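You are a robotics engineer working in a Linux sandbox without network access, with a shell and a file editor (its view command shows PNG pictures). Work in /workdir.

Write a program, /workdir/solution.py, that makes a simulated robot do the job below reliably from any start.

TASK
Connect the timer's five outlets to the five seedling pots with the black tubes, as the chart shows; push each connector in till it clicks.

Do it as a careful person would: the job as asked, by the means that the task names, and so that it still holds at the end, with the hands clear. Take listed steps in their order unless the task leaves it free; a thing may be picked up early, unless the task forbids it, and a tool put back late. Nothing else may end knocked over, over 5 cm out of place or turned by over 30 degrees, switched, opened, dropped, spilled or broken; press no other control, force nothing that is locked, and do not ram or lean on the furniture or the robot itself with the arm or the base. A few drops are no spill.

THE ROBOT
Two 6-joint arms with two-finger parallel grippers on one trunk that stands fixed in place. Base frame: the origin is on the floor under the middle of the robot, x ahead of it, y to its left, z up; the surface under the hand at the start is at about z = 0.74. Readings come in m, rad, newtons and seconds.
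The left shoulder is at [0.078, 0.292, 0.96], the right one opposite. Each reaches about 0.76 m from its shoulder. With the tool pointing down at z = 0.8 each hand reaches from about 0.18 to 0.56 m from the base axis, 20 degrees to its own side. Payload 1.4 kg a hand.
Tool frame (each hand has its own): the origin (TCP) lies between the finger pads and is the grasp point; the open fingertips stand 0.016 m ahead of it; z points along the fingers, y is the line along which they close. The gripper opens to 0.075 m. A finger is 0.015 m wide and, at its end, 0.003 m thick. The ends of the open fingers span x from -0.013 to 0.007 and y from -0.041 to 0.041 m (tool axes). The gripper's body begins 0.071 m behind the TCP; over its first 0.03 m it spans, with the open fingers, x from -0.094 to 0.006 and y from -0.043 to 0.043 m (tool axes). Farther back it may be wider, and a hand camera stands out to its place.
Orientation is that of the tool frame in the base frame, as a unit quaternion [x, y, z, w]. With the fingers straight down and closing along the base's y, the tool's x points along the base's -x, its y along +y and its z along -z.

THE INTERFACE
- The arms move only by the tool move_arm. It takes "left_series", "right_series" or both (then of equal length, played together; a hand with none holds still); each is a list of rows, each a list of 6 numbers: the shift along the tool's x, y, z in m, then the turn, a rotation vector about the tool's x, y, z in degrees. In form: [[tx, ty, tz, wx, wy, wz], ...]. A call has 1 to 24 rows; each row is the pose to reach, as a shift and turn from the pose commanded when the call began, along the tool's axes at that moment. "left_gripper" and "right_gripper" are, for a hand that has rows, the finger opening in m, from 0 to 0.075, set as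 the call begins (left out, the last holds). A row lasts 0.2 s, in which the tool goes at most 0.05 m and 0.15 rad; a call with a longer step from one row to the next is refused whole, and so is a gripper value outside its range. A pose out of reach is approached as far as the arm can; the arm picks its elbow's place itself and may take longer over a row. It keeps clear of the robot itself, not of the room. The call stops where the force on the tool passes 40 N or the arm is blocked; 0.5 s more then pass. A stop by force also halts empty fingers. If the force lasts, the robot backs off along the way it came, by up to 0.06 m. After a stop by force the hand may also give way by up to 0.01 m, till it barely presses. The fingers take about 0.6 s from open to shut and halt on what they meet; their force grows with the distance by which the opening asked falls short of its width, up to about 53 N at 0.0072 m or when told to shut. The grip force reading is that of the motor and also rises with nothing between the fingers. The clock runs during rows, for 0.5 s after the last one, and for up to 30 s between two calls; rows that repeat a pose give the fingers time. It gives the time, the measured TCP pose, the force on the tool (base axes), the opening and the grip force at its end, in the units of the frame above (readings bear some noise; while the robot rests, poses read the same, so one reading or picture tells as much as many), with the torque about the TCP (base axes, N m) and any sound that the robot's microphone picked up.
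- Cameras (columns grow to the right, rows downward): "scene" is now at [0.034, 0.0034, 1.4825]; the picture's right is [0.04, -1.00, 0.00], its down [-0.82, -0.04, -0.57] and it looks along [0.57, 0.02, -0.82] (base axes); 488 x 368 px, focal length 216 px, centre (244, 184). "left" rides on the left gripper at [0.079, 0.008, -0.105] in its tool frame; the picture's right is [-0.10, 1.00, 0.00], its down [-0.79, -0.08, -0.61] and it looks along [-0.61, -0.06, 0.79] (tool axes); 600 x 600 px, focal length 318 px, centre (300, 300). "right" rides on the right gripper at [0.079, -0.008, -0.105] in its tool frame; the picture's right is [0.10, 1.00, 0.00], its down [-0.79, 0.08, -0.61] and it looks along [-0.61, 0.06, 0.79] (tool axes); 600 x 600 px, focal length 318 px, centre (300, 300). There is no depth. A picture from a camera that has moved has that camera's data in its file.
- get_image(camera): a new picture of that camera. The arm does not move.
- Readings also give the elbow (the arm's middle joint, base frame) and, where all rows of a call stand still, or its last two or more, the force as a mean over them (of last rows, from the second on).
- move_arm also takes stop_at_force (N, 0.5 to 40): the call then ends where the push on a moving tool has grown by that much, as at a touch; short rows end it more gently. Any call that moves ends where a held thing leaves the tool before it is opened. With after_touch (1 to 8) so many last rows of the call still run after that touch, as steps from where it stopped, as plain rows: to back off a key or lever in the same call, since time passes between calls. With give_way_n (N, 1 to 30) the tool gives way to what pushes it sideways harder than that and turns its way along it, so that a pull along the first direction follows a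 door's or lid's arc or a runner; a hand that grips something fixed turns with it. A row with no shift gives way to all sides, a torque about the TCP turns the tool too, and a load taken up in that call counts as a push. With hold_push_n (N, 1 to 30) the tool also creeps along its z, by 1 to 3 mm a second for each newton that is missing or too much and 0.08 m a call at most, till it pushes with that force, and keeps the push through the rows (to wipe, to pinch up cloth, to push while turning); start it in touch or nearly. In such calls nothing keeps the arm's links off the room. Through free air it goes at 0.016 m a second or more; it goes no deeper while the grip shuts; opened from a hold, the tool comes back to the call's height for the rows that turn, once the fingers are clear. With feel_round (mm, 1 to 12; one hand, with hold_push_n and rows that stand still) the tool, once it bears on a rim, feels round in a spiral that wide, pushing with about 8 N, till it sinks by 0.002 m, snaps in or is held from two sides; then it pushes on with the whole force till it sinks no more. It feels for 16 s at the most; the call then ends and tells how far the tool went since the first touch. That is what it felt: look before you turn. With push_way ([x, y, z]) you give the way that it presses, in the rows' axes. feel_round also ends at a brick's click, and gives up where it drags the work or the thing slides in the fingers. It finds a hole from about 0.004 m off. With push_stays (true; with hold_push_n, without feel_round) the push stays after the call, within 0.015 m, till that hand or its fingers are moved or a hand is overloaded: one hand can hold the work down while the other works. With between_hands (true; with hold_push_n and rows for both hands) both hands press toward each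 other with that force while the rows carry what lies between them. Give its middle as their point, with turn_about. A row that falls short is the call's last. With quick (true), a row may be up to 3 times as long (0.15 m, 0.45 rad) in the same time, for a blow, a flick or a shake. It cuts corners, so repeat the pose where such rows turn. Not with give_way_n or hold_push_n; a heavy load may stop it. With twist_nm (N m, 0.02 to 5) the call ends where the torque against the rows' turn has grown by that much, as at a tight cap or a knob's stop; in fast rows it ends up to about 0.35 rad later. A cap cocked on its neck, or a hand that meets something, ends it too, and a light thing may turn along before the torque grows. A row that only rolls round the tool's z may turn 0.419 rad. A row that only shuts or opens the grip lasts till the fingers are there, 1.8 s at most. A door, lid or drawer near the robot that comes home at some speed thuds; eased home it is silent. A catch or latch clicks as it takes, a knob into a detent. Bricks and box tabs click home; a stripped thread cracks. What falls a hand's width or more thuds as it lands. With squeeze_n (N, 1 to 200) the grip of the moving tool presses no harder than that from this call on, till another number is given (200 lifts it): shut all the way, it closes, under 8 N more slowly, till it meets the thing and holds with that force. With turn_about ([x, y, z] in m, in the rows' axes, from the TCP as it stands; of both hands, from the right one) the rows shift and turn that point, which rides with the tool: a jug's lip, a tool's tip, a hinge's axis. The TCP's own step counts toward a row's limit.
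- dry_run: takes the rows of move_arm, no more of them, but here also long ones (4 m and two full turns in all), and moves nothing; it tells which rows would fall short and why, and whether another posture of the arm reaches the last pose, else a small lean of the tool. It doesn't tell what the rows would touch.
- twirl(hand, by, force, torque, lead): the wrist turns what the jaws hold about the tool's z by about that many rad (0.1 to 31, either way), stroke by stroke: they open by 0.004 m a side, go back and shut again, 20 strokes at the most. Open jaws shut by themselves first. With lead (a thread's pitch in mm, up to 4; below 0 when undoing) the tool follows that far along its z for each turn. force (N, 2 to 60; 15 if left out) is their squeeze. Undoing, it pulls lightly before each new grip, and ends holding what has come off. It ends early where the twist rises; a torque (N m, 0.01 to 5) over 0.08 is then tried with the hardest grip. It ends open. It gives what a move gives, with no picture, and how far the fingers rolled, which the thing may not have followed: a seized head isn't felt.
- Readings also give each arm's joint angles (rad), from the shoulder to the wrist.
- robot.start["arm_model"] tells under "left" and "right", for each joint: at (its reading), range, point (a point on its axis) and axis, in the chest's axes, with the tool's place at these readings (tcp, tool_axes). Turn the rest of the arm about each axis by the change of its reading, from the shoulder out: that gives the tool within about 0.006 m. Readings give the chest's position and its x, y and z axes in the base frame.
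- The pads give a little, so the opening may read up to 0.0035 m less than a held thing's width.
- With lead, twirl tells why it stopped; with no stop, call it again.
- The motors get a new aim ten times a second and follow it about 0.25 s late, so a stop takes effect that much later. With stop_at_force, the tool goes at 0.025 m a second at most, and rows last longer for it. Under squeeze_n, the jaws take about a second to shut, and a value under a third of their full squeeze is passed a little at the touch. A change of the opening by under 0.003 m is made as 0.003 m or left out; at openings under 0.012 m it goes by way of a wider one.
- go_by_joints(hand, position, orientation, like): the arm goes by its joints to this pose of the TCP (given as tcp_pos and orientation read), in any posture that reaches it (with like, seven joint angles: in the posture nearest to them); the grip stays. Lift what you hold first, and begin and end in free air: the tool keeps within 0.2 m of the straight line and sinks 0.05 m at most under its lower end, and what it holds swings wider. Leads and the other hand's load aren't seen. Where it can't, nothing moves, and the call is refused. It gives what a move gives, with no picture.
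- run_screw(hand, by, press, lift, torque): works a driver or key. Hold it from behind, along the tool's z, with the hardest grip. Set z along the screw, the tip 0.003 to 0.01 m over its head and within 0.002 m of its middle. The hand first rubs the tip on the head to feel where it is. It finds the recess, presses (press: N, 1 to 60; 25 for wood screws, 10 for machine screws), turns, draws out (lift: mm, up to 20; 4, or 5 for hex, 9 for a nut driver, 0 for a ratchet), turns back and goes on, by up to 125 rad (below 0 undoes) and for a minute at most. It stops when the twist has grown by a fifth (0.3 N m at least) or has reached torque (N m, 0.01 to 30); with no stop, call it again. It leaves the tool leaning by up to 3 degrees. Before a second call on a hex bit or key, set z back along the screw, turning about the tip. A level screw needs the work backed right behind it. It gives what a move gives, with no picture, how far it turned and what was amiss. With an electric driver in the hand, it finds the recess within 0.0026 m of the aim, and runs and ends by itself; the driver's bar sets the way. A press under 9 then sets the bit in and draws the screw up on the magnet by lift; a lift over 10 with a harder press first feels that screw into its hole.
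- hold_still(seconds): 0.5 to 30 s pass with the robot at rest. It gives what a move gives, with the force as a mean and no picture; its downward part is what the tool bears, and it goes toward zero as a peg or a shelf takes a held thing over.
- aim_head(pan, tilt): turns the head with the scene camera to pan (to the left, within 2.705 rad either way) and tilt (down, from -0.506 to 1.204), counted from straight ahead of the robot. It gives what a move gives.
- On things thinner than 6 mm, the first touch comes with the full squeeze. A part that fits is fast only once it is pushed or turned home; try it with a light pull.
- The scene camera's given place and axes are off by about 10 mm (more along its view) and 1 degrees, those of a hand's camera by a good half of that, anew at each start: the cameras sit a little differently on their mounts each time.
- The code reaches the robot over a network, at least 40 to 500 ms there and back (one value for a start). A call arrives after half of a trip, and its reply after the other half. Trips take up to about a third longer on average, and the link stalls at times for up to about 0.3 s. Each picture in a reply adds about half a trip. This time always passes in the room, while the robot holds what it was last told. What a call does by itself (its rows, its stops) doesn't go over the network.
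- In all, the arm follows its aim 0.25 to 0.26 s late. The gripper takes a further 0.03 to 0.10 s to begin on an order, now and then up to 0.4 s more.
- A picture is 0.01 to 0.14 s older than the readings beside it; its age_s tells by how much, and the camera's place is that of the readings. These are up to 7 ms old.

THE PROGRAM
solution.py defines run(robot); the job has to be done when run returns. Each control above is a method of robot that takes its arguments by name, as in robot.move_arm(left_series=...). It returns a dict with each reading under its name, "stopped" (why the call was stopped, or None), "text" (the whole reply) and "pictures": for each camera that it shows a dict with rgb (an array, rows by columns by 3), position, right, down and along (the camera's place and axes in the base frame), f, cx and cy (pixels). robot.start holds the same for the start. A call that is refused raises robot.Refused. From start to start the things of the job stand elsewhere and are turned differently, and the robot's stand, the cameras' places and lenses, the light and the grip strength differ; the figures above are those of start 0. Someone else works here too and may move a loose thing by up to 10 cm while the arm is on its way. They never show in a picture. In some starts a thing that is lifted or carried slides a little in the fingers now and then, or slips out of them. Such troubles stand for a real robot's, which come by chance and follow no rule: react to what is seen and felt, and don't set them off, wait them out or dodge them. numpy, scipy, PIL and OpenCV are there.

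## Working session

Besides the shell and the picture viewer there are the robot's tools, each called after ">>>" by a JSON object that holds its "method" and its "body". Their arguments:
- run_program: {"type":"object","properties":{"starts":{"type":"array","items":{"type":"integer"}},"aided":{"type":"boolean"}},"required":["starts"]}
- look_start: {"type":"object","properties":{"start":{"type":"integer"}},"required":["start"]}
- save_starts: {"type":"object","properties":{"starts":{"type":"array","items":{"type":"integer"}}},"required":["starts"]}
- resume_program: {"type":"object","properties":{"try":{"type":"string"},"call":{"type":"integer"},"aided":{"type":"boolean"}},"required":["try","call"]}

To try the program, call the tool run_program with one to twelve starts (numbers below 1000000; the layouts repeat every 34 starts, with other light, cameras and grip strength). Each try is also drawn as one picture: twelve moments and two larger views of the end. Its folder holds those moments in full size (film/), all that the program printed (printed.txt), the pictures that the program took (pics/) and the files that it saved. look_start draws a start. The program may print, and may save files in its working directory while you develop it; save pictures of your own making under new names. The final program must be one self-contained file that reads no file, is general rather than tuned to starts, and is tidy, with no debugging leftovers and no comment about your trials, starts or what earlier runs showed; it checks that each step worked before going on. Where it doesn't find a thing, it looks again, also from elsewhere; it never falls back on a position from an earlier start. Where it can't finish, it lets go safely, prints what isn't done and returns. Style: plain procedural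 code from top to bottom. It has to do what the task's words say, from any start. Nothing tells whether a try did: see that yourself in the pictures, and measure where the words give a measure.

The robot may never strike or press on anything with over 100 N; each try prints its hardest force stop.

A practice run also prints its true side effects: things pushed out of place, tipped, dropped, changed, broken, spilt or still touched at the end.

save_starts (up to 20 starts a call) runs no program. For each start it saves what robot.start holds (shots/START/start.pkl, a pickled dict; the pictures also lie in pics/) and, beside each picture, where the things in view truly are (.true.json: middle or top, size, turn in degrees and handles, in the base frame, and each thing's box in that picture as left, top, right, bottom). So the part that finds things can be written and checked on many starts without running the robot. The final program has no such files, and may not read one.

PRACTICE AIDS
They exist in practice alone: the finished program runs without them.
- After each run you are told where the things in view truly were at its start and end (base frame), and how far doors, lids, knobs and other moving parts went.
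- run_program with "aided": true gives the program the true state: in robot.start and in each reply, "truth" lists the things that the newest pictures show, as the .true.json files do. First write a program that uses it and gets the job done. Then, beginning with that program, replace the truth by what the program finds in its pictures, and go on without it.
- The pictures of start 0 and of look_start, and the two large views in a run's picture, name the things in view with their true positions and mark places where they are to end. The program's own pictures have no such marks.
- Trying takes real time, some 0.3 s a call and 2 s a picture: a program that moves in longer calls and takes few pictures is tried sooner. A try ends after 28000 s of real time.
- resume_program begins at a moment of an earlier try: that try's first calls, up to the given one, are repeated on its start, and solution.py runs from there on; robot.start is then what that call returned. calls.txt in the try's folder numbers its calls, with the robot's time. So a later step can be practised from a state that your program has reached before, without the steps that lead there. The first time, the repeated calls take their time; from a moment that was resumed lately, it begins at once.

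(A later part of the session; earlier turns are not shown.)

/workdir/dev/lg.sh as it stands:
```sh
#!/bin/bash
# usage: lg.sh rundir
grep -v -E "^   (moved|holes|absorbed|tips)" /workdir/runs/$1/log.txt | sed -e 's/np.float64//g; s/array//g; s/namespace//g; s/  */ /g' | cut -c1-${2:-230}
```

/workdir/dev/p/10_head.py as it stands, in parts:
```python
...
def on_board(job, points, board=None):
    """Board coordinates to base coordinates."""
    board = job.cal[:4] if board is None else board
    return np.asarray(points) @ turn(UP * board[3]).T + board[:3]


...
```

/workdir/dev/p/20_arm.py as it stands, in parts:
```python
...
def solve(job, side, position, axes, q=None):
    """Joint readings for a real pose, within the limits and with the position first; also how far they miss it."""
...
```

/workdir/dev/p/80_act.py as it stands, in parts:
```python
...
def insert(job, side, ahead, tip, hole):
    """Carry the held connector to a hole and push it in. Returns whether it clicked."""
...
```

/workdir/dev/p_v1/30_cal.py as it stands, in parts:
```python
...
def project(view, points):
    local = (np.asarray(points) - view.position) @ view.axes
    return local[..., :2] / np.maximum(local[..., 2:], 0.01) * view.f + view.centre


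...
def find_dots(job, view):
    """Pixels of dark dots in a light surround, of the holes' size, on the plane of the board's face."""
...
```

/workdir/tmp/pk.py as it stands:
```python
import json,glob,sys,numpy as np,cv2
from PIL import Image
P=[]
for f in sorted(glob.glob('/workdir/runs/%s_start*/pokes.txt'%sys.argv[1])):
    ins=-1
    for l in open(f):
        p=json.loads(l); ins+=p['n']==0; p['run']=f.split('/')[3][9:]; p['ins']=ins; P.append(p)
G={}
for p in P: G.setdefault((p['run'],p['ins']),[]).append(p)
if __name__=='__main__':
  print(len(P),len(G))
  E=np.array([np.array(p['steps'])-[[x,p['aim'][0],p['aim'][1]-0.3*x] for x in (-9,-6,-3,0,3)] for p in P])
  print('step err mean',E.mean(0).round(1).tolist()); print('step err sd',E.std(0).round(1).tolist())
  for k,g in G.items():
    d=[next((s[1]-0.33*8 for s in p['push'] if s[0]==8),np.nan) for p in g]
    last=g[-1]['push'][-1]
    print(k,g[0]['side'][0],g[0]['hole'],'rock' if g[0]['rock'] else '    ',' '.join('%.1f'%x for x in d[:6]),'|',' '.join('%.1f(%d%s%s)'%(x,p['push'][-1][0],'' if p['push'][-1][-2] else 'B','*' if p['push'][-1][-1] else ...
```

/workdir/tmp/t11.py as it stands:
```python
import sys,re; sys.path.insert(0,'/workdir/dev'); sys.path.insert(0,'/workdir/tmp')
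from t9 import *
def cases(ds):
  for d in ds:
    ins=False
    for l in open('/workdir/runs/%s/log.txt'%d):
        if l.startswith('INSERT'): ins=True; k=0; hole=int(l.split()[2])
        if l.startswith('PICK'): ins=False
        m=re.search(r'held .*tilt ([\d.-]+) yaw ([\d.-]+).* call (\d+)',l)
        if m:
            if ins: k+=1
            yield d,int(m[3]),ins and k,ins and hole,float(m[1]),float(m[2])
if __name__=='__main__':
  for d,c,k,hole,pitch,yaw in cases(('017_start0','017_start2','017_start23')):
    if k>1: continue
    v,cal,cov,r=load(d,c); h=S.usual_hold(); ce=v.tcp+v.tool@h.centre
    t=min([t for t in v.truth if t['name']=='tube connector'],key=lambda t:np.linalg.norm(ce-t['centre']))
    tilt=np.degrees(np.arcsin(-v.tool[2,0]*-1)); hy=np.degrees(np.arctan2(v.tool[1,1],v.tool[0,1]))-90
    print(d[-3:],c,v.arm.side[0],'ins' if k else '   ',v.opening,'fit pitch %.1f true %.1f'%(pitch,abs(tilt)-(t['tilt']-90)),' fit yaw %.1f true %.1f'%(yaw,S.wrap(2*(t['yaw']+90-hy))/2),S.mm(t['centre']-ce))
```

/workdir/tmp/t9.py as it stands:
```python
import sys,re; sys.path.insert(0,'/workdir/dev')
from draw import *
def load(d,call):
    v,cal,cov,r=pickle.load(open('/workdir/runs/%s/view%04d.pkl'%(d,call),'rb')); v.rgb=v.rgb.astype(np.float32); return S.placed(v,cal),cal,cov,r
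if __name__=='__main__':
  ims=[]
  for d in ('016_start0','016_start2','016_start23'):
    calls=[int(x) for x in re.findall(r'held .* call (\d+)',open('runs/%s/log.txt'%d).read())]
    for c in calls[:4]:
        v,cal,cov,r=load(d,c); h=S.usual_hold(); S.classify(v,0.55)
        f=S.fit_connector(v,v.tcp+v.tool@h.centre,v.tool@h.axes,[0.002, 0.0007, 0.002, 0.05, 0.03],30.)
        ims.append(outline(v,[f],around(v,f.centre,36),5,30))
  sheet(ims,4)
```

View /workdir/tmp/a.png

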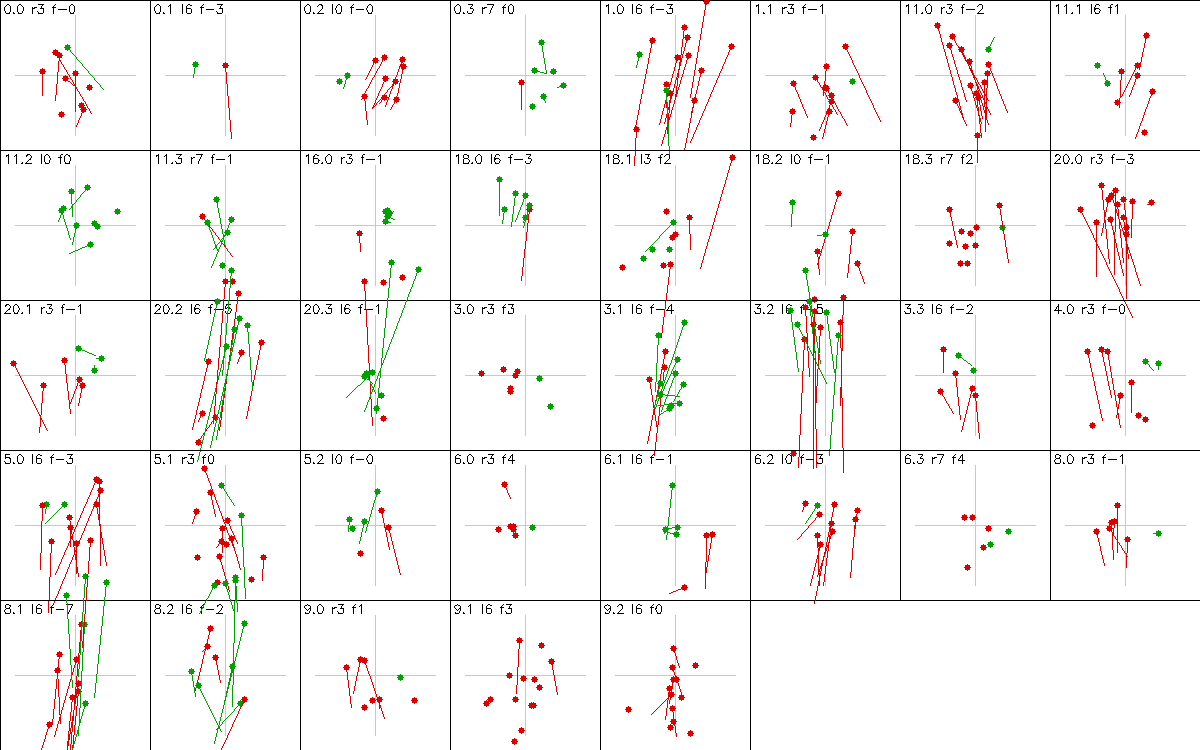

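```bash
cd /workdir && cat > tmp/t15.py <<'E'
import sys; sys.path.insert(0,'/workdir/tmp')
from t11 import *
for d,c,k,hole,pitch,yaw in cases(('017_start0','017_start2','017_start23')):
    if k not in (1,2,3): continue
    v,cal,cov,r=load(d,c); job=NS(cal=cal); dots=S.find_dots(job,v); H=S.on_board(job,S.HOLES); e=S.project(v,H); out=[]
    for h in range(10):
        if len(dots) and np.abs(e[h]-300).max()<300:
            n=np.linalg.norm(dots-e[h],axis=1).argmin()
            J=np.c_[S.project(v,H[h]+[0,.001,0])-e[h],S.project(v,H[h]+[0,0,.001])-e[h]]
            m=np.linalg.solve(J,dots[n]-e[h])
            if np.abs(m).max()<5: out.append('%d:(%.1f %.1f)'%(h,*m))
    if k==1 or d[-1]=='0' and k==2: print(d[-3:],c,v.arm.side[0],hole,k,*out)
E
python3 tmp/t15.py; grep -h -A12 INSERT runs/018_start*/log.txt | grep -E "INSERT|held" | awk '/INSERT/{s=$2 $3;next}{printf "%s a%s y%s z%s | ", s,$3,$5,$7}'
```

```text
rt0 43 r 3 1 0:(-3.5 1.8) 1:(-3.0 1.8) 3:(-2.1 1.6) 4:(-1.5 1.5) 7:(-1.0 1.2)
rt0 71 l 6 1 0:(2.5 0.1) 1:(2.5 0.2) 2:(2.6 0.3) 5:(2.1 -0.3) 6:(2.2 0.3)
rt0 82 l 6 2 0:(0.5 0.9) 1:(0.5 0.9) 2:(0.5 0.9) 5:(0.2 1.0) 6:(0.3 1.6)
rt0 173 l 0 1 0:(4.2 -0.4) 1:(3.0 -0.4) 2:(2.9 -0.4) 4:(3.1 -0.2)
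rt0 184 l 0 2 0:(0.5 0.5) 2:(0.5 0.5) 4:(0.4 0.6)
rt0 284 l 0 1 0:(2.5 0.0) 1:(2.7 0.1) 2:(2.8 0.2) 4:(3.4 0.3)
rt0 299 l 0 2 1:(0.5 -0.3) 2:(0.2 -0.3) 4:(-0.3 -0.4)
rt0 443 l 0 1 1:(-1.9 -1.1) 2:(-2.2 -1.0) 4:(-2.6 -1.1)
rt0 454 l 0 2 1:(-1.2 0.0) 2:(-1.4 0.0) 4:(-1.6 -0.1)
rt0 564 r 7 1 2:(-3.7 0.5) 4:(-3.0 0.3) 7:(-2.2 0.1) 8:(-1.8 -0.1)
rt0 573 r 7 2 2:(-0.4 1.1) 4:(-0.4 1.0) 7:(-0.4 1.0) 8:(-0.4 0.8)
rt0 638 l 0 1 1:(-2.0 -1.5) 2:(-2.2 -1.5) 4:(-2.9 -1.5)
rt0 648 l 0 2 1:(-1.3 -0.7) 2:(-1.6 -0.7) 4:(-2.1 -0.7)
rt2 45 r 3 1 0:(-2.4 -0.0) 1:(-2.2 -0.1) 2:(-2.1 -0.2) 3:(-2.0 -0.0) 4:(-1.8 -0.4) 7:(-1.7 -0.4)
rt2 96 l 6 1 0:(2.7 0.4) 1:(3.0 0.5) 2:(3.4 0.6) 5:(1.6 -0.1) 6:(2.0 0.1)
rt2 147 l 0 1 0:(2.3 0.3) 2:(2.8 0.5) 4:(3.7 0.6)
t23 43 r 3 1 0:(-3.5 0.5) 1:(-3.2 0.4) 2:(-2.9 0.4) 3:(-4.0 -0.0) 4:(-2.2 0.2) 7:(-1.8 -0.0)
t23 130 r 3 1 0:(-3.3 0.5) 1:(-2.9 0.4) 2:(-2.6 0.3) 3:(-3.7 0.1) 4:(-2.0 0.1) 7:(-1.7 -0.1)
t23 170 l 6 1 0:(3.1 0.4) 1:(3.1 0.5) 2:(3.1 0.6) 5:(2.4 -0.2)
t23 206 r 3 1 0:(-3.5 0.8) 1:(-3.2 0.6) 2:(-4.7 1.9) 3:(-2.9 0.5) 4:(-2.5 0.4) 7:(-1.9 0.1)
t23 266 r 3 1 0:(-3.9 0.5) 1:(-3.6 0.4) 2:(-3.4 0.5) 4:(-2.7 0.2) 7:(-2.0 -0.0)
t23 333 l 0 1 0:(2.6 -0.1) 2:(2.7 -0.0) 4:(3.4 0.1)
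t23 359 r 7 1 2:(-3.2 0.8) 4:(-2.6 0.4) 8:(-1.6 -0.1)
t23 389 r 7 1 2:(-3.3 0.9) 4:(-2.7 0.6) 8:(-1.7 -0.1)
t23 435 r 7 1 2:(-3.0 0.4) 4:(-2.5 0.2) 8:(-1.8 -0.2)
t23 487 r 7 1 4:(2.8 -0.5) 8:(1.6 0.1)
t23 559 r 7 1 2:(-3.5 0.6) 4:(-2.9 0.3) 7:(-2.5 0.3) 8:(-2.2 -0.3)
right3 a-0.9 y-0.2 z0.8 | left6 a-1.3 y-0.2 z0.2 | left0 a0.5 y0.6 z-2.0 | right7 a0.6 y-0.2 z0.2 | left6 a-0.2 y0.2 z-1.6 | right3 a-0.2 y0.2 z-0.2 | right3 a-0.9 y-0.6 z-2.8 | left6 a-2.2 y0.4 z-1.0 | left0 a-0.4 y0.6 z-3.2 | right7 a0.4 y-0.4 z-0.6 | right3 a-0.3 y-0.6 z-0.2 | left6 a-0.4 y0.4 z-1.2 | left3 a-0.2 y1.2 z-1.4 | left0 a-0.3 y-0.4 z-1.6 | right7 a-0.4 y0.6 z-1.2 | right3 a-0.9 y-0.8 z-1.8 | right3 a-0.7 y-0.2 z-0.4 | left6 a-2.9 y-0.2 z-0.0 | left6 a1.6 y-0.8 z0.6 | right3 a-0.7 y0.0 z-2.0 | left6 a0.1 y0.6 z-0.2 | left6 a0.7 y-0.6 z1.6 | left6 a-0.9 y-0.2 z0.6 | right3 a-1.1 y0.4 z0.2 | left6 a0.0 y-0.2 z0.8 | right3 a-0.6 y0.4 z0.2 | left0 a-0.4 y-0.2 z-0.4 | right3 a0.6 y0.0 z-1.8 | left6 a-0.3 y-0.6 z0.4 | left0 a-1.0 y0.0 z1.6 | right7 a-0.3 y0.6 z-3.0 | right3 a-0.4 y-0.4 z-0.6 | left6 a-0.2 y-0.6 z0.4 | left6 a-1.0 y0.0 z-0.0 | left6 a0.1 y-0.2 z-1.0 | right3 a-0.2 y-0.2 z-0.0 | left6 a-1.2 y0.0 z2.2 | left6 a-1.4 y-0.2 z1.8 | 
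```

```bash
cd /workdir && grep -h "was blocked" runs/018_start*/log.txt | sed -E 's/.*(stopped in row [0-9]+) \((left|right) hand\): the arm was (blocked[^;]*);.*/\1 \3/' | sort | uniq -c; dev/lg.sh 018_start3 150 | grep -E "^ (push|call)" | sed -e 's/the commanded pose.*//' | awk '/push (14|18|22|26)/||/call/' | head -44; python3 - <<'E'
import sys; sys.argv=['','018']; sys.path.insert(0,'/workdir/tmp')
from pk import *
from collections import Counter
c=Counter()
for p in P:
    for s in p['push']:
        if s[0]>8: c[(p['rock'],s[0],'blocked' if not s[-2] else 'ok','click' if s[-1] else '')]+=1
for k in sorted(c): print(k,c[k])
E
```

```text
     13 stopped in row 2 blocked
      1 stopped in row 6 blocked
     25 stopped in row 8 blocked
 call 117 t 130.7 ['heard: snap']
 push 14 [17.7 -4.6 0.9] depth 13.1 ang [-1.1 -0.6 -0.9] [-12.9, 2.0, 3.0] snap 0.0124
 push 14 [4.9 4.2 0.2] depth 0.3 ang [0.3 0.6 0.5] [-23.0, 1.8, 5.0] 0.0124
 call 201 t 219.8 ['stopped in row 2 (left hand): the arm was blocked; 
 push 18 [-0.4 2.7 -2.3] depth -6.3 ang [0.2 2.7 0.2] [-0.2, -0.7, -2.7] 0.0124
 call 210 t 228.6 ['stopped in row 2 (left hand): the arm was blocked; 
 push 14 [-0.8 2.6 -2.2] depth -5.4 ang [ 0.5 1.8 -0.2] [0.6, -1.3, -2.9] 0.0124
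 push 14 [4.9 4.2 0.2] depth 0.3 ang [0.7 0.6 0.5] [-22.6, 0.5, 3.8] 0.0124
 call 220 t 238.5 ['stopped in row 2 (left hand): the arm was blocked; 
 push 18 [-0.2 2.7 -2.3] depth -6.1 ang [0.5 2.3 0.3] [0.9, -0.8, -3.2] 0.0124
 push 14 [4.9 3.8 0.8] depth 0.3 ang [0.5 0.6 0.5] [-21.4, 1.4, -0.4] 0.0124
 call 230 t 248.4 ['stopped in row 2 (left hand): the arm was blocked; 
 push 18 [ 0. 2.6 -2. ] depth -5.9 ang [0.4 2.1 0.4] [0.4, -1.5, -3.8] 0.0124
 push 14 [4.8 3.6 0.5] depth 0.2 ang [0.7 0.4 0.6] [-20.1, 2.4, 4.1] 0.0124
 call 249 t 266.8 ['stopped in row 2 (left hand): the arm was blocked; 
 push 18 [ 0. 2.3 -2. ] depth -5.9 ang [0.6 2. 0.4] [0.5, -1.2, -2.9] 0.0124
 push 14 [ 5.2 3.5 -0.3] depth 0.6 ang [0.6 0.6 0.2] [-25.6, 2.2, 7.0] 0.0124
 push 18 [6.6 4.2 0.2] depth 0.6 ang [0.9 0.7 0.4] [-25.7, 1.6, 10.0] 0.0124
 call 260 t 278.1 ['stopped in row 2 (left hand): the arm was blocked; 
 push 22 [-0.6 2.8 -2.6] depth -7.9 ang [0.7 2.8 0. ] [-0.4, -1.6, -3.2] 0.0124
 push 14 [6.5 2.2 6.2] depth 1.9 ang [-0.3 1.1 -0.1] [-21.2, 0.6, 8.6] 0.0108
 call 353 t 382.1 ['stopped in row 8 (left hand): the arm was blocked; 
 push 18 [-6.1 1.7 -0.2] depth -12.0 ang [-0.1 4.6 -0.4] [-0.1, 0.2, 0.5] 0.0108
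 push 14 [6.5 1.3 6. ] depth 1.9 ang [ 0.3 1. -0.7] [-17.9, 0.2, 5.4] 0.0108
 call 363 t 394.1 ['stopped in row 8 (left hand): the arm was blocked; 
 push 18 [-8.4 1. -1.5] depth -14.3 ang [-0.1 4.6 -0.8] [-0.7, 0.4, 0.3] 0.0108
 push 14 [6.1 2.9 5.4] depth 1.5 ang [-0. 0.9 -0.4] [-17.0, 1.6, 4.0] 0.0108
 call 382 t 414.4 ['stopped in row 8 (left hand): the arm was blocked; 
 push 18 [-6.5 2.3 -0.9] depth -12.5 ang [ 0.1 4.4 -0.6] [-0.1, 0.1, 0.0] 0.0108
 push 14 [6.1 4.2 4.6] depth 1.5 ang [ 0.3 1.1 -0.1] [-18.4, 0.4, 6.0] 0.0108
 call 392 t 426.4 ['stopped in row 8 (left hand): the arm was blocked; 
 push 18 [-12.2 3.7 -3.3] depth -18.1 ang [ 0.4 5.9 -0.5] [-1.2, -0.1, 0.6] 0.0108
 push 14 [6.1 1.3 5.2] depth 1.5 ang [ 0.3 0.6 -0.1] [-19.3, 1.7, 4.5] 0.0108
 call 402 t 438.6 ['stopped in row 8 (left hand): the arm was blocked; 
 push 18 [-9. 1.4 -2.4] depth -14.9 ang [ 0.4 4.8 -0.3] [-0.5, 0.1, 0.8] 0.0108
 call 420 t 456.8 ['stopped in row 8 (left hand): the arm was blocked; 
 push 14 [-3.7 1.7 -0.4] depth -8.3 ang [-0.2 3.7 -0.9] [0.8, 0.7, 0.3] 0.0108
 call 501 t 549.0 ['heard: snap', 'stopped in row 8 (left hand): the arm was blocked; 
 push 14 [8. 0.1 0.8] depth 3.3 ang [-1. 1.3 -0.6] [3.5, -1.6, -4.6] snap 0.012
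(0.0, 14, 'blocked', '') 3
(0.0, 14, 'blocked', 'click') 1
(0.0, 14, 'ok', '') 14
(0.0, 14, 'ok', 'click') 3
(0.0, 18, 'blocked', '') 4
(0.0, 18, 'blocked', 'click') 2
(0.0, 18, 'ok', '') 5
(0.0, 18, 'ok', 'click') 3
(0.0, 22, 'blocked', '') 4
(0.0, 22, 'ok', '') 1
(0.0, 26, 'blocked', '') 1
(0.05, 14, 'blocked', '') 8
(0.05, 14, 'blocked', 'click') 5
(0.05, 14, 'ok', '') 15
(0.05, 14, 'ok', 'click') 10
(0.05, 18, 'blocked', '') 10
(0.05, 18, 'blocked', 'click') 1
(0.05, 18, 'ok', '') 2
(0.05, 22, 'blocked', '') 2
```

```bash
cd /workdir && f() { dev/lg.sh 018_start$1 260 | grep -v -E "^ (push|poke|down|call.*blocked)" | sed -e "s/, 'opening.*//" | awk '/^SURVEY/{print substr($0,1,24);next}{print}' | uniq | cut -c1-150 | sed -n "$2"; }; f 4 '1,34p'; echo; f 1 '1,40p'; echo; f 16 '1,24p'
```

```text
board score 0.63360065 0.538 -0.016000000000000014
SURVEY 12 plugged set() 
PICK (-51 -376 0 y-85 c0.09) {'side': 'right', 'twist': 0, 'tilt': 36.0, 'lean': 0
 hover ('(-51 -378 0 y-86 c0.03)', ([-0., -2., 0.]), (0.48))
 grip 0.0123 at [ 1.1 -1.1 -1.5]
 held ahead -1.1 aside 1.0 above 0.2 score 0.62 call 48
 tug [('(-106 55 0 y90 c0.12)', (0.47))] 5
INSERT right 3
 held ahead -1.1 aside 0.4 above 0.2 score 0.63 call 55
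 call 145 t 165.8 ['heard: snap']
SURVEY 11 plugged {3} ['
 follow [((0.0), '(-27 -90 3 y4 c0.81)'), ((3.0), '(-60 170 1 y57 c0.22)'), ((3.2), '(-91 140 3 y56 c0.21)')]
PICK (-27 -90 3 y4 c0.81) {'side': 'left', 'twist': 0, 'tilt': 36.0, 'lean': 0
 hover None
SURVEY 11 plugged {3} ['
 follow [((0.0), '(-26 -89 3 y4 c0.79)'), ((6.5), None), ((9.0), '(-100 -189 1 y-76 c0.09)')]
PICK (-26 -89 3 y4 c0.79) {'side': 'left', 'twist': 0, 'tilt': 36.0, 'lean': -10
 hover None
SURVEY 11 plugged {3} ['
 follow [((0.0), '(-26 -90 2 y4 c0.81)'), ((6.5), None), ((9.0), '(-101 -189 1 y-76 c0.10)')]
PICK (-26 -90 2 y4 c0.81) {'side': 'left', 'twist': 0, 'tilt': 36.0, 'lean': 10
 hover None
SURVEY 12 plugged {3} ['
 follow [((0.0), '(-25 -90 3 y5 c0.80)'), ((3.4), '(-46 221 0 y82 c0.14)'), ((6.5), None)]
PICK (-25 -90 3 y5 c0.80) {'side': 'left', 'twist': 0, 'tilt': 36.0, 'lean': 0
 hover None
SURVEY 11 plugged {3} ['
 follow [((0.0), '(-25 -90 3 y4 c0.79)'), ((6.5), None), ((9.0), '(-101 -189 1 y-76 c0.09)')]
PICK (-25 -90 3 y4 c0.79) {'side': 'left', 'twist': 0, 'tilt': 36.0, 'lean': -10
 hover None
SURVEY 11 plugged {3} ['
 follow [((0.0), '(-26 -90 3 y5 c0.79)'), ((6.5), None), ((9.0), '(-101 -189 1 y-76 c0.09)')]
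PICK (-26 -90 3 y5 c0.79) {'side': 'left', 'twist': 0, 'tilt': 36.0, 'lean': 0
 hover None

board score 0.74365336 0.518 0.039999999999999925
SURVEY 10 plugged set() 
PICK (-93 -293 1 y-95 c0.12) {'side': 'right', 'twist': 0, 'tilt': 36.0, 'lean': 0
 hover ('(-89 -292 -0 y-97 c0.07)', ([ 2.9, 0.4, -1.6]), (0.41))
 call 36 t 59.3 ['stopped in row 3 (right hand): the held thing left the tool; the commanded pose is now the measured one']
 grip 0.0 at [ 6.3 2.2 12.3]
SURVEY 10 plugged set() 
PICK (-37 211 0 y81 c0.06) {'side': 'left', 'twist': 0, 'tilt': 36.0, 'lean': -10
 hover ('(-40 212 -0 y83 c0.07)', ([-2.7, 1.2, -0.6]), (0.73))
 grip 0.0122 at [ 0.2 -1.5 0.3]
 held ahead -0.2 aside 0.2 above -1.8 score 0.66 call 51
 tug [('(-86 -249 1 y-91 c0.10)', (0.499))] 6
INSERT left 6
 held ahead -0.2 aside 0.2 above -1.6 score 0.69 call 58
 lay down at (-80 240 -0 y83 c0.00)
SURVEY 10 plugged set() 
PICK (-25 -385 1 y-88 c0.10) {'side': 'right', 'twist': 180, 'tilt': 36.0, 'lean': -14
 hover ('(-25 -392 2 y-89 c0.04)', ([ 0.1, -6.9, 1.3]), (0.85))
 grip 0.0116 at [ 0.3 0.6 -1.1]
 lay down at (-80 -360 -0 y-89 c0.00)
SURVEY 10 plugged set() 
PICK (-73 -352 1 y-93 c0.10) {'side': 'right', 'twist': 0, 'tilt': 36.0, 'lean': 0
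 hover ('(-69 -353 -0 y-94 c0.03)', ([ 4.5, -0.6, -1. ]), (0.43))
 grip 0.0125 at [ 0.2 2.2 -2.3]
 held ahead -0.2 aside -0.4 above 0.4 score 0.61 call 214
 tug [('(-33 111 -0 y87 c0.06)', (0.5))] 5
INSERT right 3
 held ahead -0.2 aside 0.2 above -0.2 score 0.63 call 221
 call 330 t 416.9 ['heard: snap']
SURVEY 9 plugged {3} ['(
 follow [((0.0), '(-13 169 2 y51 c0.30)'), ((4.9), None), ((6.2), '(-64 238 1 y73 c0.07)')]
SURVEY 9 plugged {3} ['(
 follow [((0.0), '(-13 169 2 y50 c0.31)'), ((6.5), None), ((7.4), '(-63 239 1 y73 c0.08)')]
SURVEY 9 plugged {3} ['(
 follow [((0.0), '(-12 169 1 y51 c0.31)'), ((6.5), None), ((7.4), '(-63 238 0 y73 c0.07)')]
SURVEY 9 plugged {3} ['(
 follow [((0.0), '(-13 169 2 y50 c0.27)'), ((6.5), None), ((7.4), '(-63 238 1 y73 c0.07)')]
SURVEY 9 plugged {3} ['(
 follow [((0.0), '(-12 169 1 y50 c0.27)'), ((6.5), None), ((7.4), '(-64 238 1 y73 c0.07)')]
SURVEY 9 plugged {3} ['(

board score 0.6733232 0.566 0.08799999999999997
SURVEY 10 plugged set() 
PICK (-69 -333 0 y-92 c0.09) {'side': 'right', 'twist': 0, 'tilt': 36.0, 'lean': 0
 hover ('(-66 -332 -0 y-93 c0.03)', ([ 1. , -0.1, -0.6]), (0.46))
 grip 0.0126 at [ 0.3 3.2 -0.7]
 held ahead -0.3 aside 0.0 above -0.2 score 0.66 call 38
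 tug [('(-50 130 0 y88 c0.26)', (0.497))] 5
INSERT right 3
 held ahead -0.3 aside -0.6 above -0.2 score 0.67 call 43
 call 115 t 174.7 ['heard: snap']
SURVEY 9 plugged {3} ['(
 follow [((0.0), '(-9 271 2 y68 c0.44)'), ((3.8), '(-45 269 1 y81 c0.12)'), ((4.0), None)]
SURVEY 9 plugged {3} ['(
 follow [((0.0), '(-10 270 3 y68 c0.46)'), ((4.8), '(-45 269 1 y80 c0.11)'), ((6.5), None)]
SURVEY 9 plugged {3} ['(
 follow [((0.0), '(-9 271 2 y68 c0.45)'), ((4.8), '(-44 269 1 y80 c0.12)'), ((6.5), None)]
SURVEY 9 plugged {3} ['(
 follow [((0.0), '(-10 271 3 y68 c0.46)'), ((4.7), '(-44 270 -0 y80 c0.12)'), ((6.5), None)]
SURVEY 9 plugged {3} ['(
 follow [((0.0), '(-10 271 3 y67 c0.45)'), ((4.7), '(-45 269 1 y79 c0.10)'), ((6.5), None)]
SURVEY 9 plugged {3} ['(
 follow [((0.0), '(-10 271 3 y67 c0.47)'), ((4.8), '(-45 270 0 y80 c0.11)'), ((6.5), None)]
SURVEY 9 plugged {3} ['(
 follow [((0.0), '(-10 271 3 y68 c0.48)'), ((4.7), '(-44 270 -0 y80 c0.11)'), ((6.5), None)]
```

```bash
cd /workdir && wc -l dev/p/*.py && cat dev/p/10_head.py dev/p/20_arm.py
```

```text
  111 dev/p/10_head.py
  170 dev/p/20_arm.py
  180 dev/p/30_cal.py
  127 dev/p/40_see.py
   34 dev/p/60_setup.py
  102 dev/p/70_plan.py
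  187 dev/p/80_act.py
   83 dev/p/90_main.py
  994 total
"""Connect the drip timer's five outlets to the seedling pots as the chart shows.

The hand cameras are calibrated on the fingertips and on the board's ten holes. Then, line by line, one end of
a tube is picked up, tugged to see which connector is its other end, and both ends are pushed in till they click.
Lengths are in metres. A yaw of 0 points into the board (the base's +x).
"""
import itertools
from types import SimpleNamespace

import cv2
import numpy as np
from scipy.optimize import least_squares, linear_sum_assignment
from scipy.spatial.transform import Rotation
import pickle, os, traceback  #D
np.set_printoptions(precision=4, suppress=True, linewidth=220)  #D
LOG = open('log.txt', 'w') if 'runs' in os.getcwd() else None  #D
def note(*a): print(*a, file=LOG, flush=True)  #D
def mm(v): return (np.asarray(v) * 1000).round(1)  #D

SIDES = ('left', 'right')
OUTWARD = {'left': 1, 'right': -1}
OTHER = {'left': 'right', 'right': 'left'}
FORWARD, LEFT, UP = np.eye(3)

# The board, measured from the hole of outlet 3: outlets 1 to 5, then the pots' sockets from left to right.
HOLES = np.array([[0, 0.0362 * k, 0] for k in (2, 1, 0, -1, -2)]
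                 + [[0, y, 0.032] for y in (0.2521, 0.1663, -0.1661, -0.2516, -0.3371)])
TABLE_Z = 0.74
OUTLET_HEIGHT = 0.035

# A connector, along its axis from its middle: rings (station, radius) of the six-sided body and of the nipple.
BODY = ((-0.019, 0.0037), (-0.009, 0.007), (0.011, 0.007), (0.013, 0.0055))
NIPPLE = ((0.013, 0.0025), (0.0205, 0.0025), (0.023, 0.0018))
NOSE = 0.023
LYING_Z = TABLE_Z + 0.006

# The arms: the joints that exist, their stiffness (N m / rad) and how far friction lets them trail (rad).
JOINTS = [0, 1, 3, 4, 5, 6]
STIFFNESS = np.array([80.0, 80.0, 80.0, 10.0, 10.0, 10.0])
TRAIL = np.array([0.005, 0.012, 0.009, 0.009, 0.010, 0.008])
WRIST_HANGS = 3.17  # sum of the pitch joints at which the hand's weight swings through the wrist's backlash
WIDE = 0.075
FINGERTIP = np.array([0.0055, 0.0, 0.0157])  # the lowest corner of the fingers, in the tool frame
FLEX = 0.00033  # how far the links give for each newton of push

# The gripper's shape in the tool frame: a finger's (z, front edge, thickness), and corners of the body and camera.
FINGER = ((0.016, -0.005, 0.003), (0.006, -0.013, 0.005), (-0.004, -0.022, 0.007), (-0.017, -0.033, 0.013),
          (-0.031, -0.045, 0.021), (-0.047, -0.065, 0.03))
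HAND = np.array([[x, side * y, z] for side in (-1, 1) for x, y, z in (
    (-0.1, 0.05, -0.057), (-0.05, 0.05, -0.065), (0.006, 0.05, -0.071), (-0.1, 0.05, -0.11), (0.03, 0.04, -0.17), (0.1, 0.025, -0.112))])

# Ways of taking hold, as (cost, twist from the connector's heading, tilt, lean). Only the firm ones serve for pushing.
TILT = 36.0
FIRM_GRASPS = sorted((abs(twist) / 30 + abs(lean) / 10, twist, TILT, lean) for twist in (0, -15, 15, -30, 30) for lean in (0, -10, 10))
ANY_GRASPS = sorted((abs(twist) / 30 + abs(lean) / 14 + flip / 360 + (TILT - tilt) / 60, twist + flip, tilt, lean)
                    for twist in (0, -20, 20, -40, 40) for flip in (0, 180) for tilt in (TILT, 12.0) for lean in (0, -14, 14, -28, 28))

SIGHT = 0.3  # how steeply the hand's camera looks down on a held nipple
# Where the nipple is tried, as (y, z) from where the hole is seen.
SEARCH = 0.001 * np.array([(0, 0), (0, 0), (0, -1.6), (0, 1.6), (1.6, 0), (-1.6, 0), (0, -3), (0, 3)])

# One arm's part of the calibration, and how uncertain each number is at first.
OFFSETS, BACKLASH, LEAN, SHIFT = slice(0, 6), 6, slice(7, 9), slice(9, 12)
MOUNT_SHIFT, MOUNT_TURN, LOCAL = slice(12, 15), slice(15, 18), slice(18, 24)
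ARM_SPREAD = np.repeat([0.04, 0.012, 0.015, 0.006, 0.012, 0.011, 0.0012, 0.003], [6, 1, 2, 3, 3, 3, 3, 3])
BOARD_SPREAD = np.array([0.025, 0.025, 0.002, 0.04])


class GiveUp(Exception):
    """The job cannot be carried on."""


# ---------------------------------------------------------------- geometry

def turn(vector):
    return cv2.Rodrigues(np.asarray(vector, float))[0]


def turn_vector(matrix):
    return Rotation.from_matrix(matrix).as_rotvec()


def wrap(degrees):
    return (degrees + 180) % 360 - 180


def heading(yaw):
    return np.array([np.cos(np.radians(yaw)), np.sin(np.radians(yaw)), 0.0])


def tool_axes(yaw, tilt, lean=0.0):
    """Fingers down, tilted forward along the heading and leaned about it."""
    return Rotation.from_euler('ZXY', [yaw, lean, 180 - tilt], degrees=True).as_matrix()


def difference(one, other):
    """How far two sightings of a connector lie apart, with a turn of 25 degrees counted as a centimetre."""
    return np.linalg.norm((one.centre - other.centre)[:2]) + 0.0004 * abs(wrap(one.yaw - other.yaw))


def describe(job, c): return '(%.0f %.0f %.0f y%.0f c%.2f)' % (*(1000 * from_board(job, c.centre) + [0, 0, 29]), c.yaw, getattr(c, 'clutter', 0))  #D
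def on_board(job, points, board=None):
    """Board coordinates to base coordinates."""
    board = job.cal[:4] if board is None else board
    return np.asarray(points) @ turn(UP * board[3]).T + board[:3]


def from_board(job, points):
    return (np.asarray(points) - job.cal[:3]) @ turn(UP * job.cal[3])


# ---------------------------------------------------------------- arms

def new_arm(start, side):
    model = start['arm_model'][side]
    axes = np.array(model['axis'])[JOINTS]
    first = 4 + len(ARM_SPREAD) * SIDES.index(side)
    return SimpleNamespace(
        side=side, part=slice(first, first + len(ARM_SPREAD)), chest=np.array(start['chest position']),
        axes=axes / np.linalg.norm(axes, axis=1)[:, None], points=np.array(model['point'])[JOINTS],
        zero=np.array(model['at'])[JOINTS], limits=np.array(model['range'])[JOINTS].T, tcp=np.array(model['tcp']),
        tool=Rotation.from_matrix(np.array(model['tool_axes']).T).as_matrix(),
        command=np.array(start[side + '_joint angles'])[JOINTS], lag=np.array([TRAIL, -TRAIL]))


def kinematics(arm, q):
    """Nominal tool position, tool axes and Jacobian."""
    axes, points, rotation, origin = np.zeros((6, 3)), np.zeros((6, 3)), np.eye(3), arm.chest
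    for j in range(6):
        axes[j], points[j] = rotation @ arm.axes[j], rotation @ arm.points[j] + origin
        rotation = rotation @ turn(arm.axes[j] * (q[j] - arm.zero[j]))
        origin = points[j] - rotation @ arm.points[j]
    tcp = rotation @ arm.tcp + origin
    return tcp, rotation @ arm.tool, np.vstack([np.cross(axes, tcp - points).T, axes.T])


def calibrated(arm, cal, q):
    """Where the tool really is when the joints read q."""
    c = cal[arm.part]
    actual = q + c[OFFSETS]
    actual[3] += c[BACKLASH] * np.tanh((WRIST_HANGS - q[1:4].sum()) / 0.05)
    tcp, axes, jacobian = kinematics(arm, actual)
    lean, shoulder = turn([*c[LEAN], 0]), arm.chest + arm.points[0]
    return shoulder + lean @ (tcp - shoulder) + c[SHIFT] + c[LOCAL][:3], turn(c[LOCAL][3:]) @ lean @ axes, jacobian


def joints(job, side):
    return np.array(job.reading[side + '_joint angles'])[JOINTS]


def hand_pose(job, side):
    """The tool's real pose now; the TCP reading is finer than the joint readings."""
    arm, q = job.arms[side], joints(job, side)
    tcp, axes, _ = calibrated(arm, job.cal, q)
    return tcp + job.reading[side + '_tcp_pos'] - kinematics(arm, q)[0], axes


def solve(job, side, position, axes, q=None):
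    """Joint readings for a real pose, within the limits and with the position first; also how far they miss it."""
    arm = job.arms[side]
    low, high = arm.limits + [[0.07], [-0.07]]
    low[2] = 0.45
    if q is None:
        wrist = position - 0.17 * axes[:, 2] - 0.04 * axes[:, 0] - arm.points[0]
        q = np.array([-np.arctan2(wrist[1], wrist[0]), 0.6, 1.7, 0.6, 1.57, 0.0])
    weight = np.repeat([1.0, 0.08], 3)
    for _ in range(40):
        tcp, tool, jacobian = calibrated(arm, job.cal, q)
        error = np.r_[position - tcp, turn_vector(axes @ tool.T)] * weight
        jacobian, free = jacobian * weight[:, None], np.ones(6, bool)
        for _ in range(2):
            step = np.linalg.solve((jacobian * free).T @ (jacobian * free) + 2e-5 * np.eye(6), error @ jacobian * free)
            free &= ~(((q <= low) & (step < 0)) | ((q >= high) & (step > 0)))
        if np.abs(step).max() < 1e-4:
            break
        q = np.clip(q + step * min(1.0, 0.4 / np.abs(step).max()), low, high)
    return q, np.linalg.norm(error)


def play(job, paths, grip=None, speed=0.04):
    """Send commanded joint paths (one for each moving hand) as rows. Returns False if the robot stopped early."""
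    poses = {}
    for side, path in paths.items():
        arm = job.arms[side]
        poses[side] = [(arm.command, *kinematics(arm, arm.command)[:2])]
        for q in path:
            last, tcp, tool = poses[side][-1]
            goal = kinematics(arm, q)
            count = int(max(np.linalg.norm(goal[0] - tcp) / speed, np.linalg.norm(turn_vector(tool.T @ goal[1])) / 0.13,
                            np.abs(q - last).max() / 0.2)) + 1
            poses[side] += [(k, *kinematics(arm, k)[:2]) for k in np.linspace(last, q, count + 1)[1:]]
    length = max(len(series) for series in poses.values())
    job.heard = ''
    for first in range(0, length - 1, 24):
        call = {}
        for side, series in poses.items():
            series = (series + series[-1:] * length)[first:min(first + 25, length)]
            _, origin, frame = series[0]
            call[side + '_series'] = [[*map(float, (tcp - origin) @ frame),
                                       *map(float, np.degrees(turn_vector(frame.T @ tool)))] for _, tcp, tool in series[1:]]
            job.arms[side].command = series[-1][0]
            if grip is not None:
                call[side + '_gripper'] = float(grip)
        job.reading = job.robot.move_arm(**call)
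        job.heard += str(job.reading.get('heard', ''))
        odd = [l for l in job.reading['text'].split('\n') if not l.startswith(('left_', 'right_', 'chest', 'head', 'time_s', 'left joints', 'right joints', 'truth', 'stops so far'))]  #D
        job.calls += 1  #D
        if job.reading['time_s'] > MAXTIME and grip != WIDE: raise GiveUp('time')  #D
        if odd: note('   call', job.calls, 't', job.reading['time_s'], odd)  #D
        if job.reading['stopped'] or 'out of reach' in job.reading['text']:
            for side in paths:
                job.arms[side].command = joints(job, side) - job.arms[side].lag.mean(0)
            return False
    return True


def line_to(job, side, waypoints, speed=0.04):
    """Joint readings along straight lines through real poses, from where the hand is."""
    q, path = joints(job, side), []
    position, axes = hand_pose(job, side)
    for goal, goal_axes in waypoints:
        swing = turn_vector(goal_axes @ axes.T)
        count = int(max(np.linalg.norm(goal - position) / (0.95 * speed), np.linalg.norm(swing) / 0.12)) + 1
        for k in np.arange(1, count + 1) / count:
            q, _ = solve(job, side, position + k * (goal - position), turn(k * swing) @ axes, q)
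            path.append(q)
        position, axes = goal, goal_axes
    return path


def lead(job, side, path):
    """Commands that bring the joints to these readings in spite of sag and friction, and the way each joint last goes."""
    arm, q = job.arms[side], joints(job, side)
    lag, way, commands = q - arm.command, np.zeros(6), []
    lag = np.clip(lag, arm.lag.min(0) - 0.005, arm.lag.max(0) + 0.005)
    for goal in path:
        moves = np.abs(goal - q) > 0.003
        way = np.where(moves, np.sign(goal - q), way)
        lag = np.where(moves, np.where(way > 0, arm.lag[1], arm.lag[0]), lag)
        q = np.where(moves, goal, q)
        commands.append(goal - lag)
    return commands, way


def move(job, routes, grip=None, speed=0.04, free=True, rest=0):
    """Move hands through real poses. In free air the joints' lag is learned from where they come to rest."""
    led = {side: lead(job, side, line_to(job, side, route, speed)) for side, route in routes.items()}
    done = play(job, {side: path + path[-1:] * rest for side, (path, _) in led.items()}, grip, min(0.047, 1.5 * speed))
    for side, (_, way) in led.items() if done and free else ():
        arm = job.arms[side]
        surprise = joints(job, side) - arm.command - np.where(way > 0, arm.lag[1], arm.lag[0])
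        arm.lag += np.clip(surprise, -0.015, 0.015) * np.abs(way) * np.array([0.25 - 0.1 * way, 0.25 + 0.1 * way])
        note('   moved', side, 'call', job.calls, 't', job.reading['time_s'], 'err', mm(hand_pose(job, side)[0] - routes[side][-1][0]), 'surprise', mm(surprise).round(0), way.astype(int))  #D
    return done


def steer(job, side, position, axes):
    """A short step that also makes up for what the last one missed."""
    now = solve(job, side, *hand_pose(job, side), joints(job, side))[0]
    return play(job, {side: [job.arms[side].command + solve(job, side, position, axes, now)[0] - now]}, speed=0.025)


def set_grip(job, side, opening):
    play(job, {side: [job.arms[side].command] * 3}, opening)
    return job.reading[side + '_opening']


def transit(job, side, position, axes, height=0.88):
    """Waypoints up to a clear height, across and down to a pose."""
    here, here_axes = hand_pose(job, side)
    if np.linalg.norm((position - here)[:2]) < 0.03:
        return [(position, axes)]
    route = [(np.r_[here[:2], height], here_axes)] if here[2] < height - 0.01 else []
    route += [(np.r_[position[:2], height], axes)] if position[2] < height - 0.01 else []
    return route + [(position, axes)]


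def parking(job, side):
    return transit(job, side, np.array([0.27, 0.48 * OUTWARD[side], 1.02]), tool_axes(0, 10), 0.95)
```

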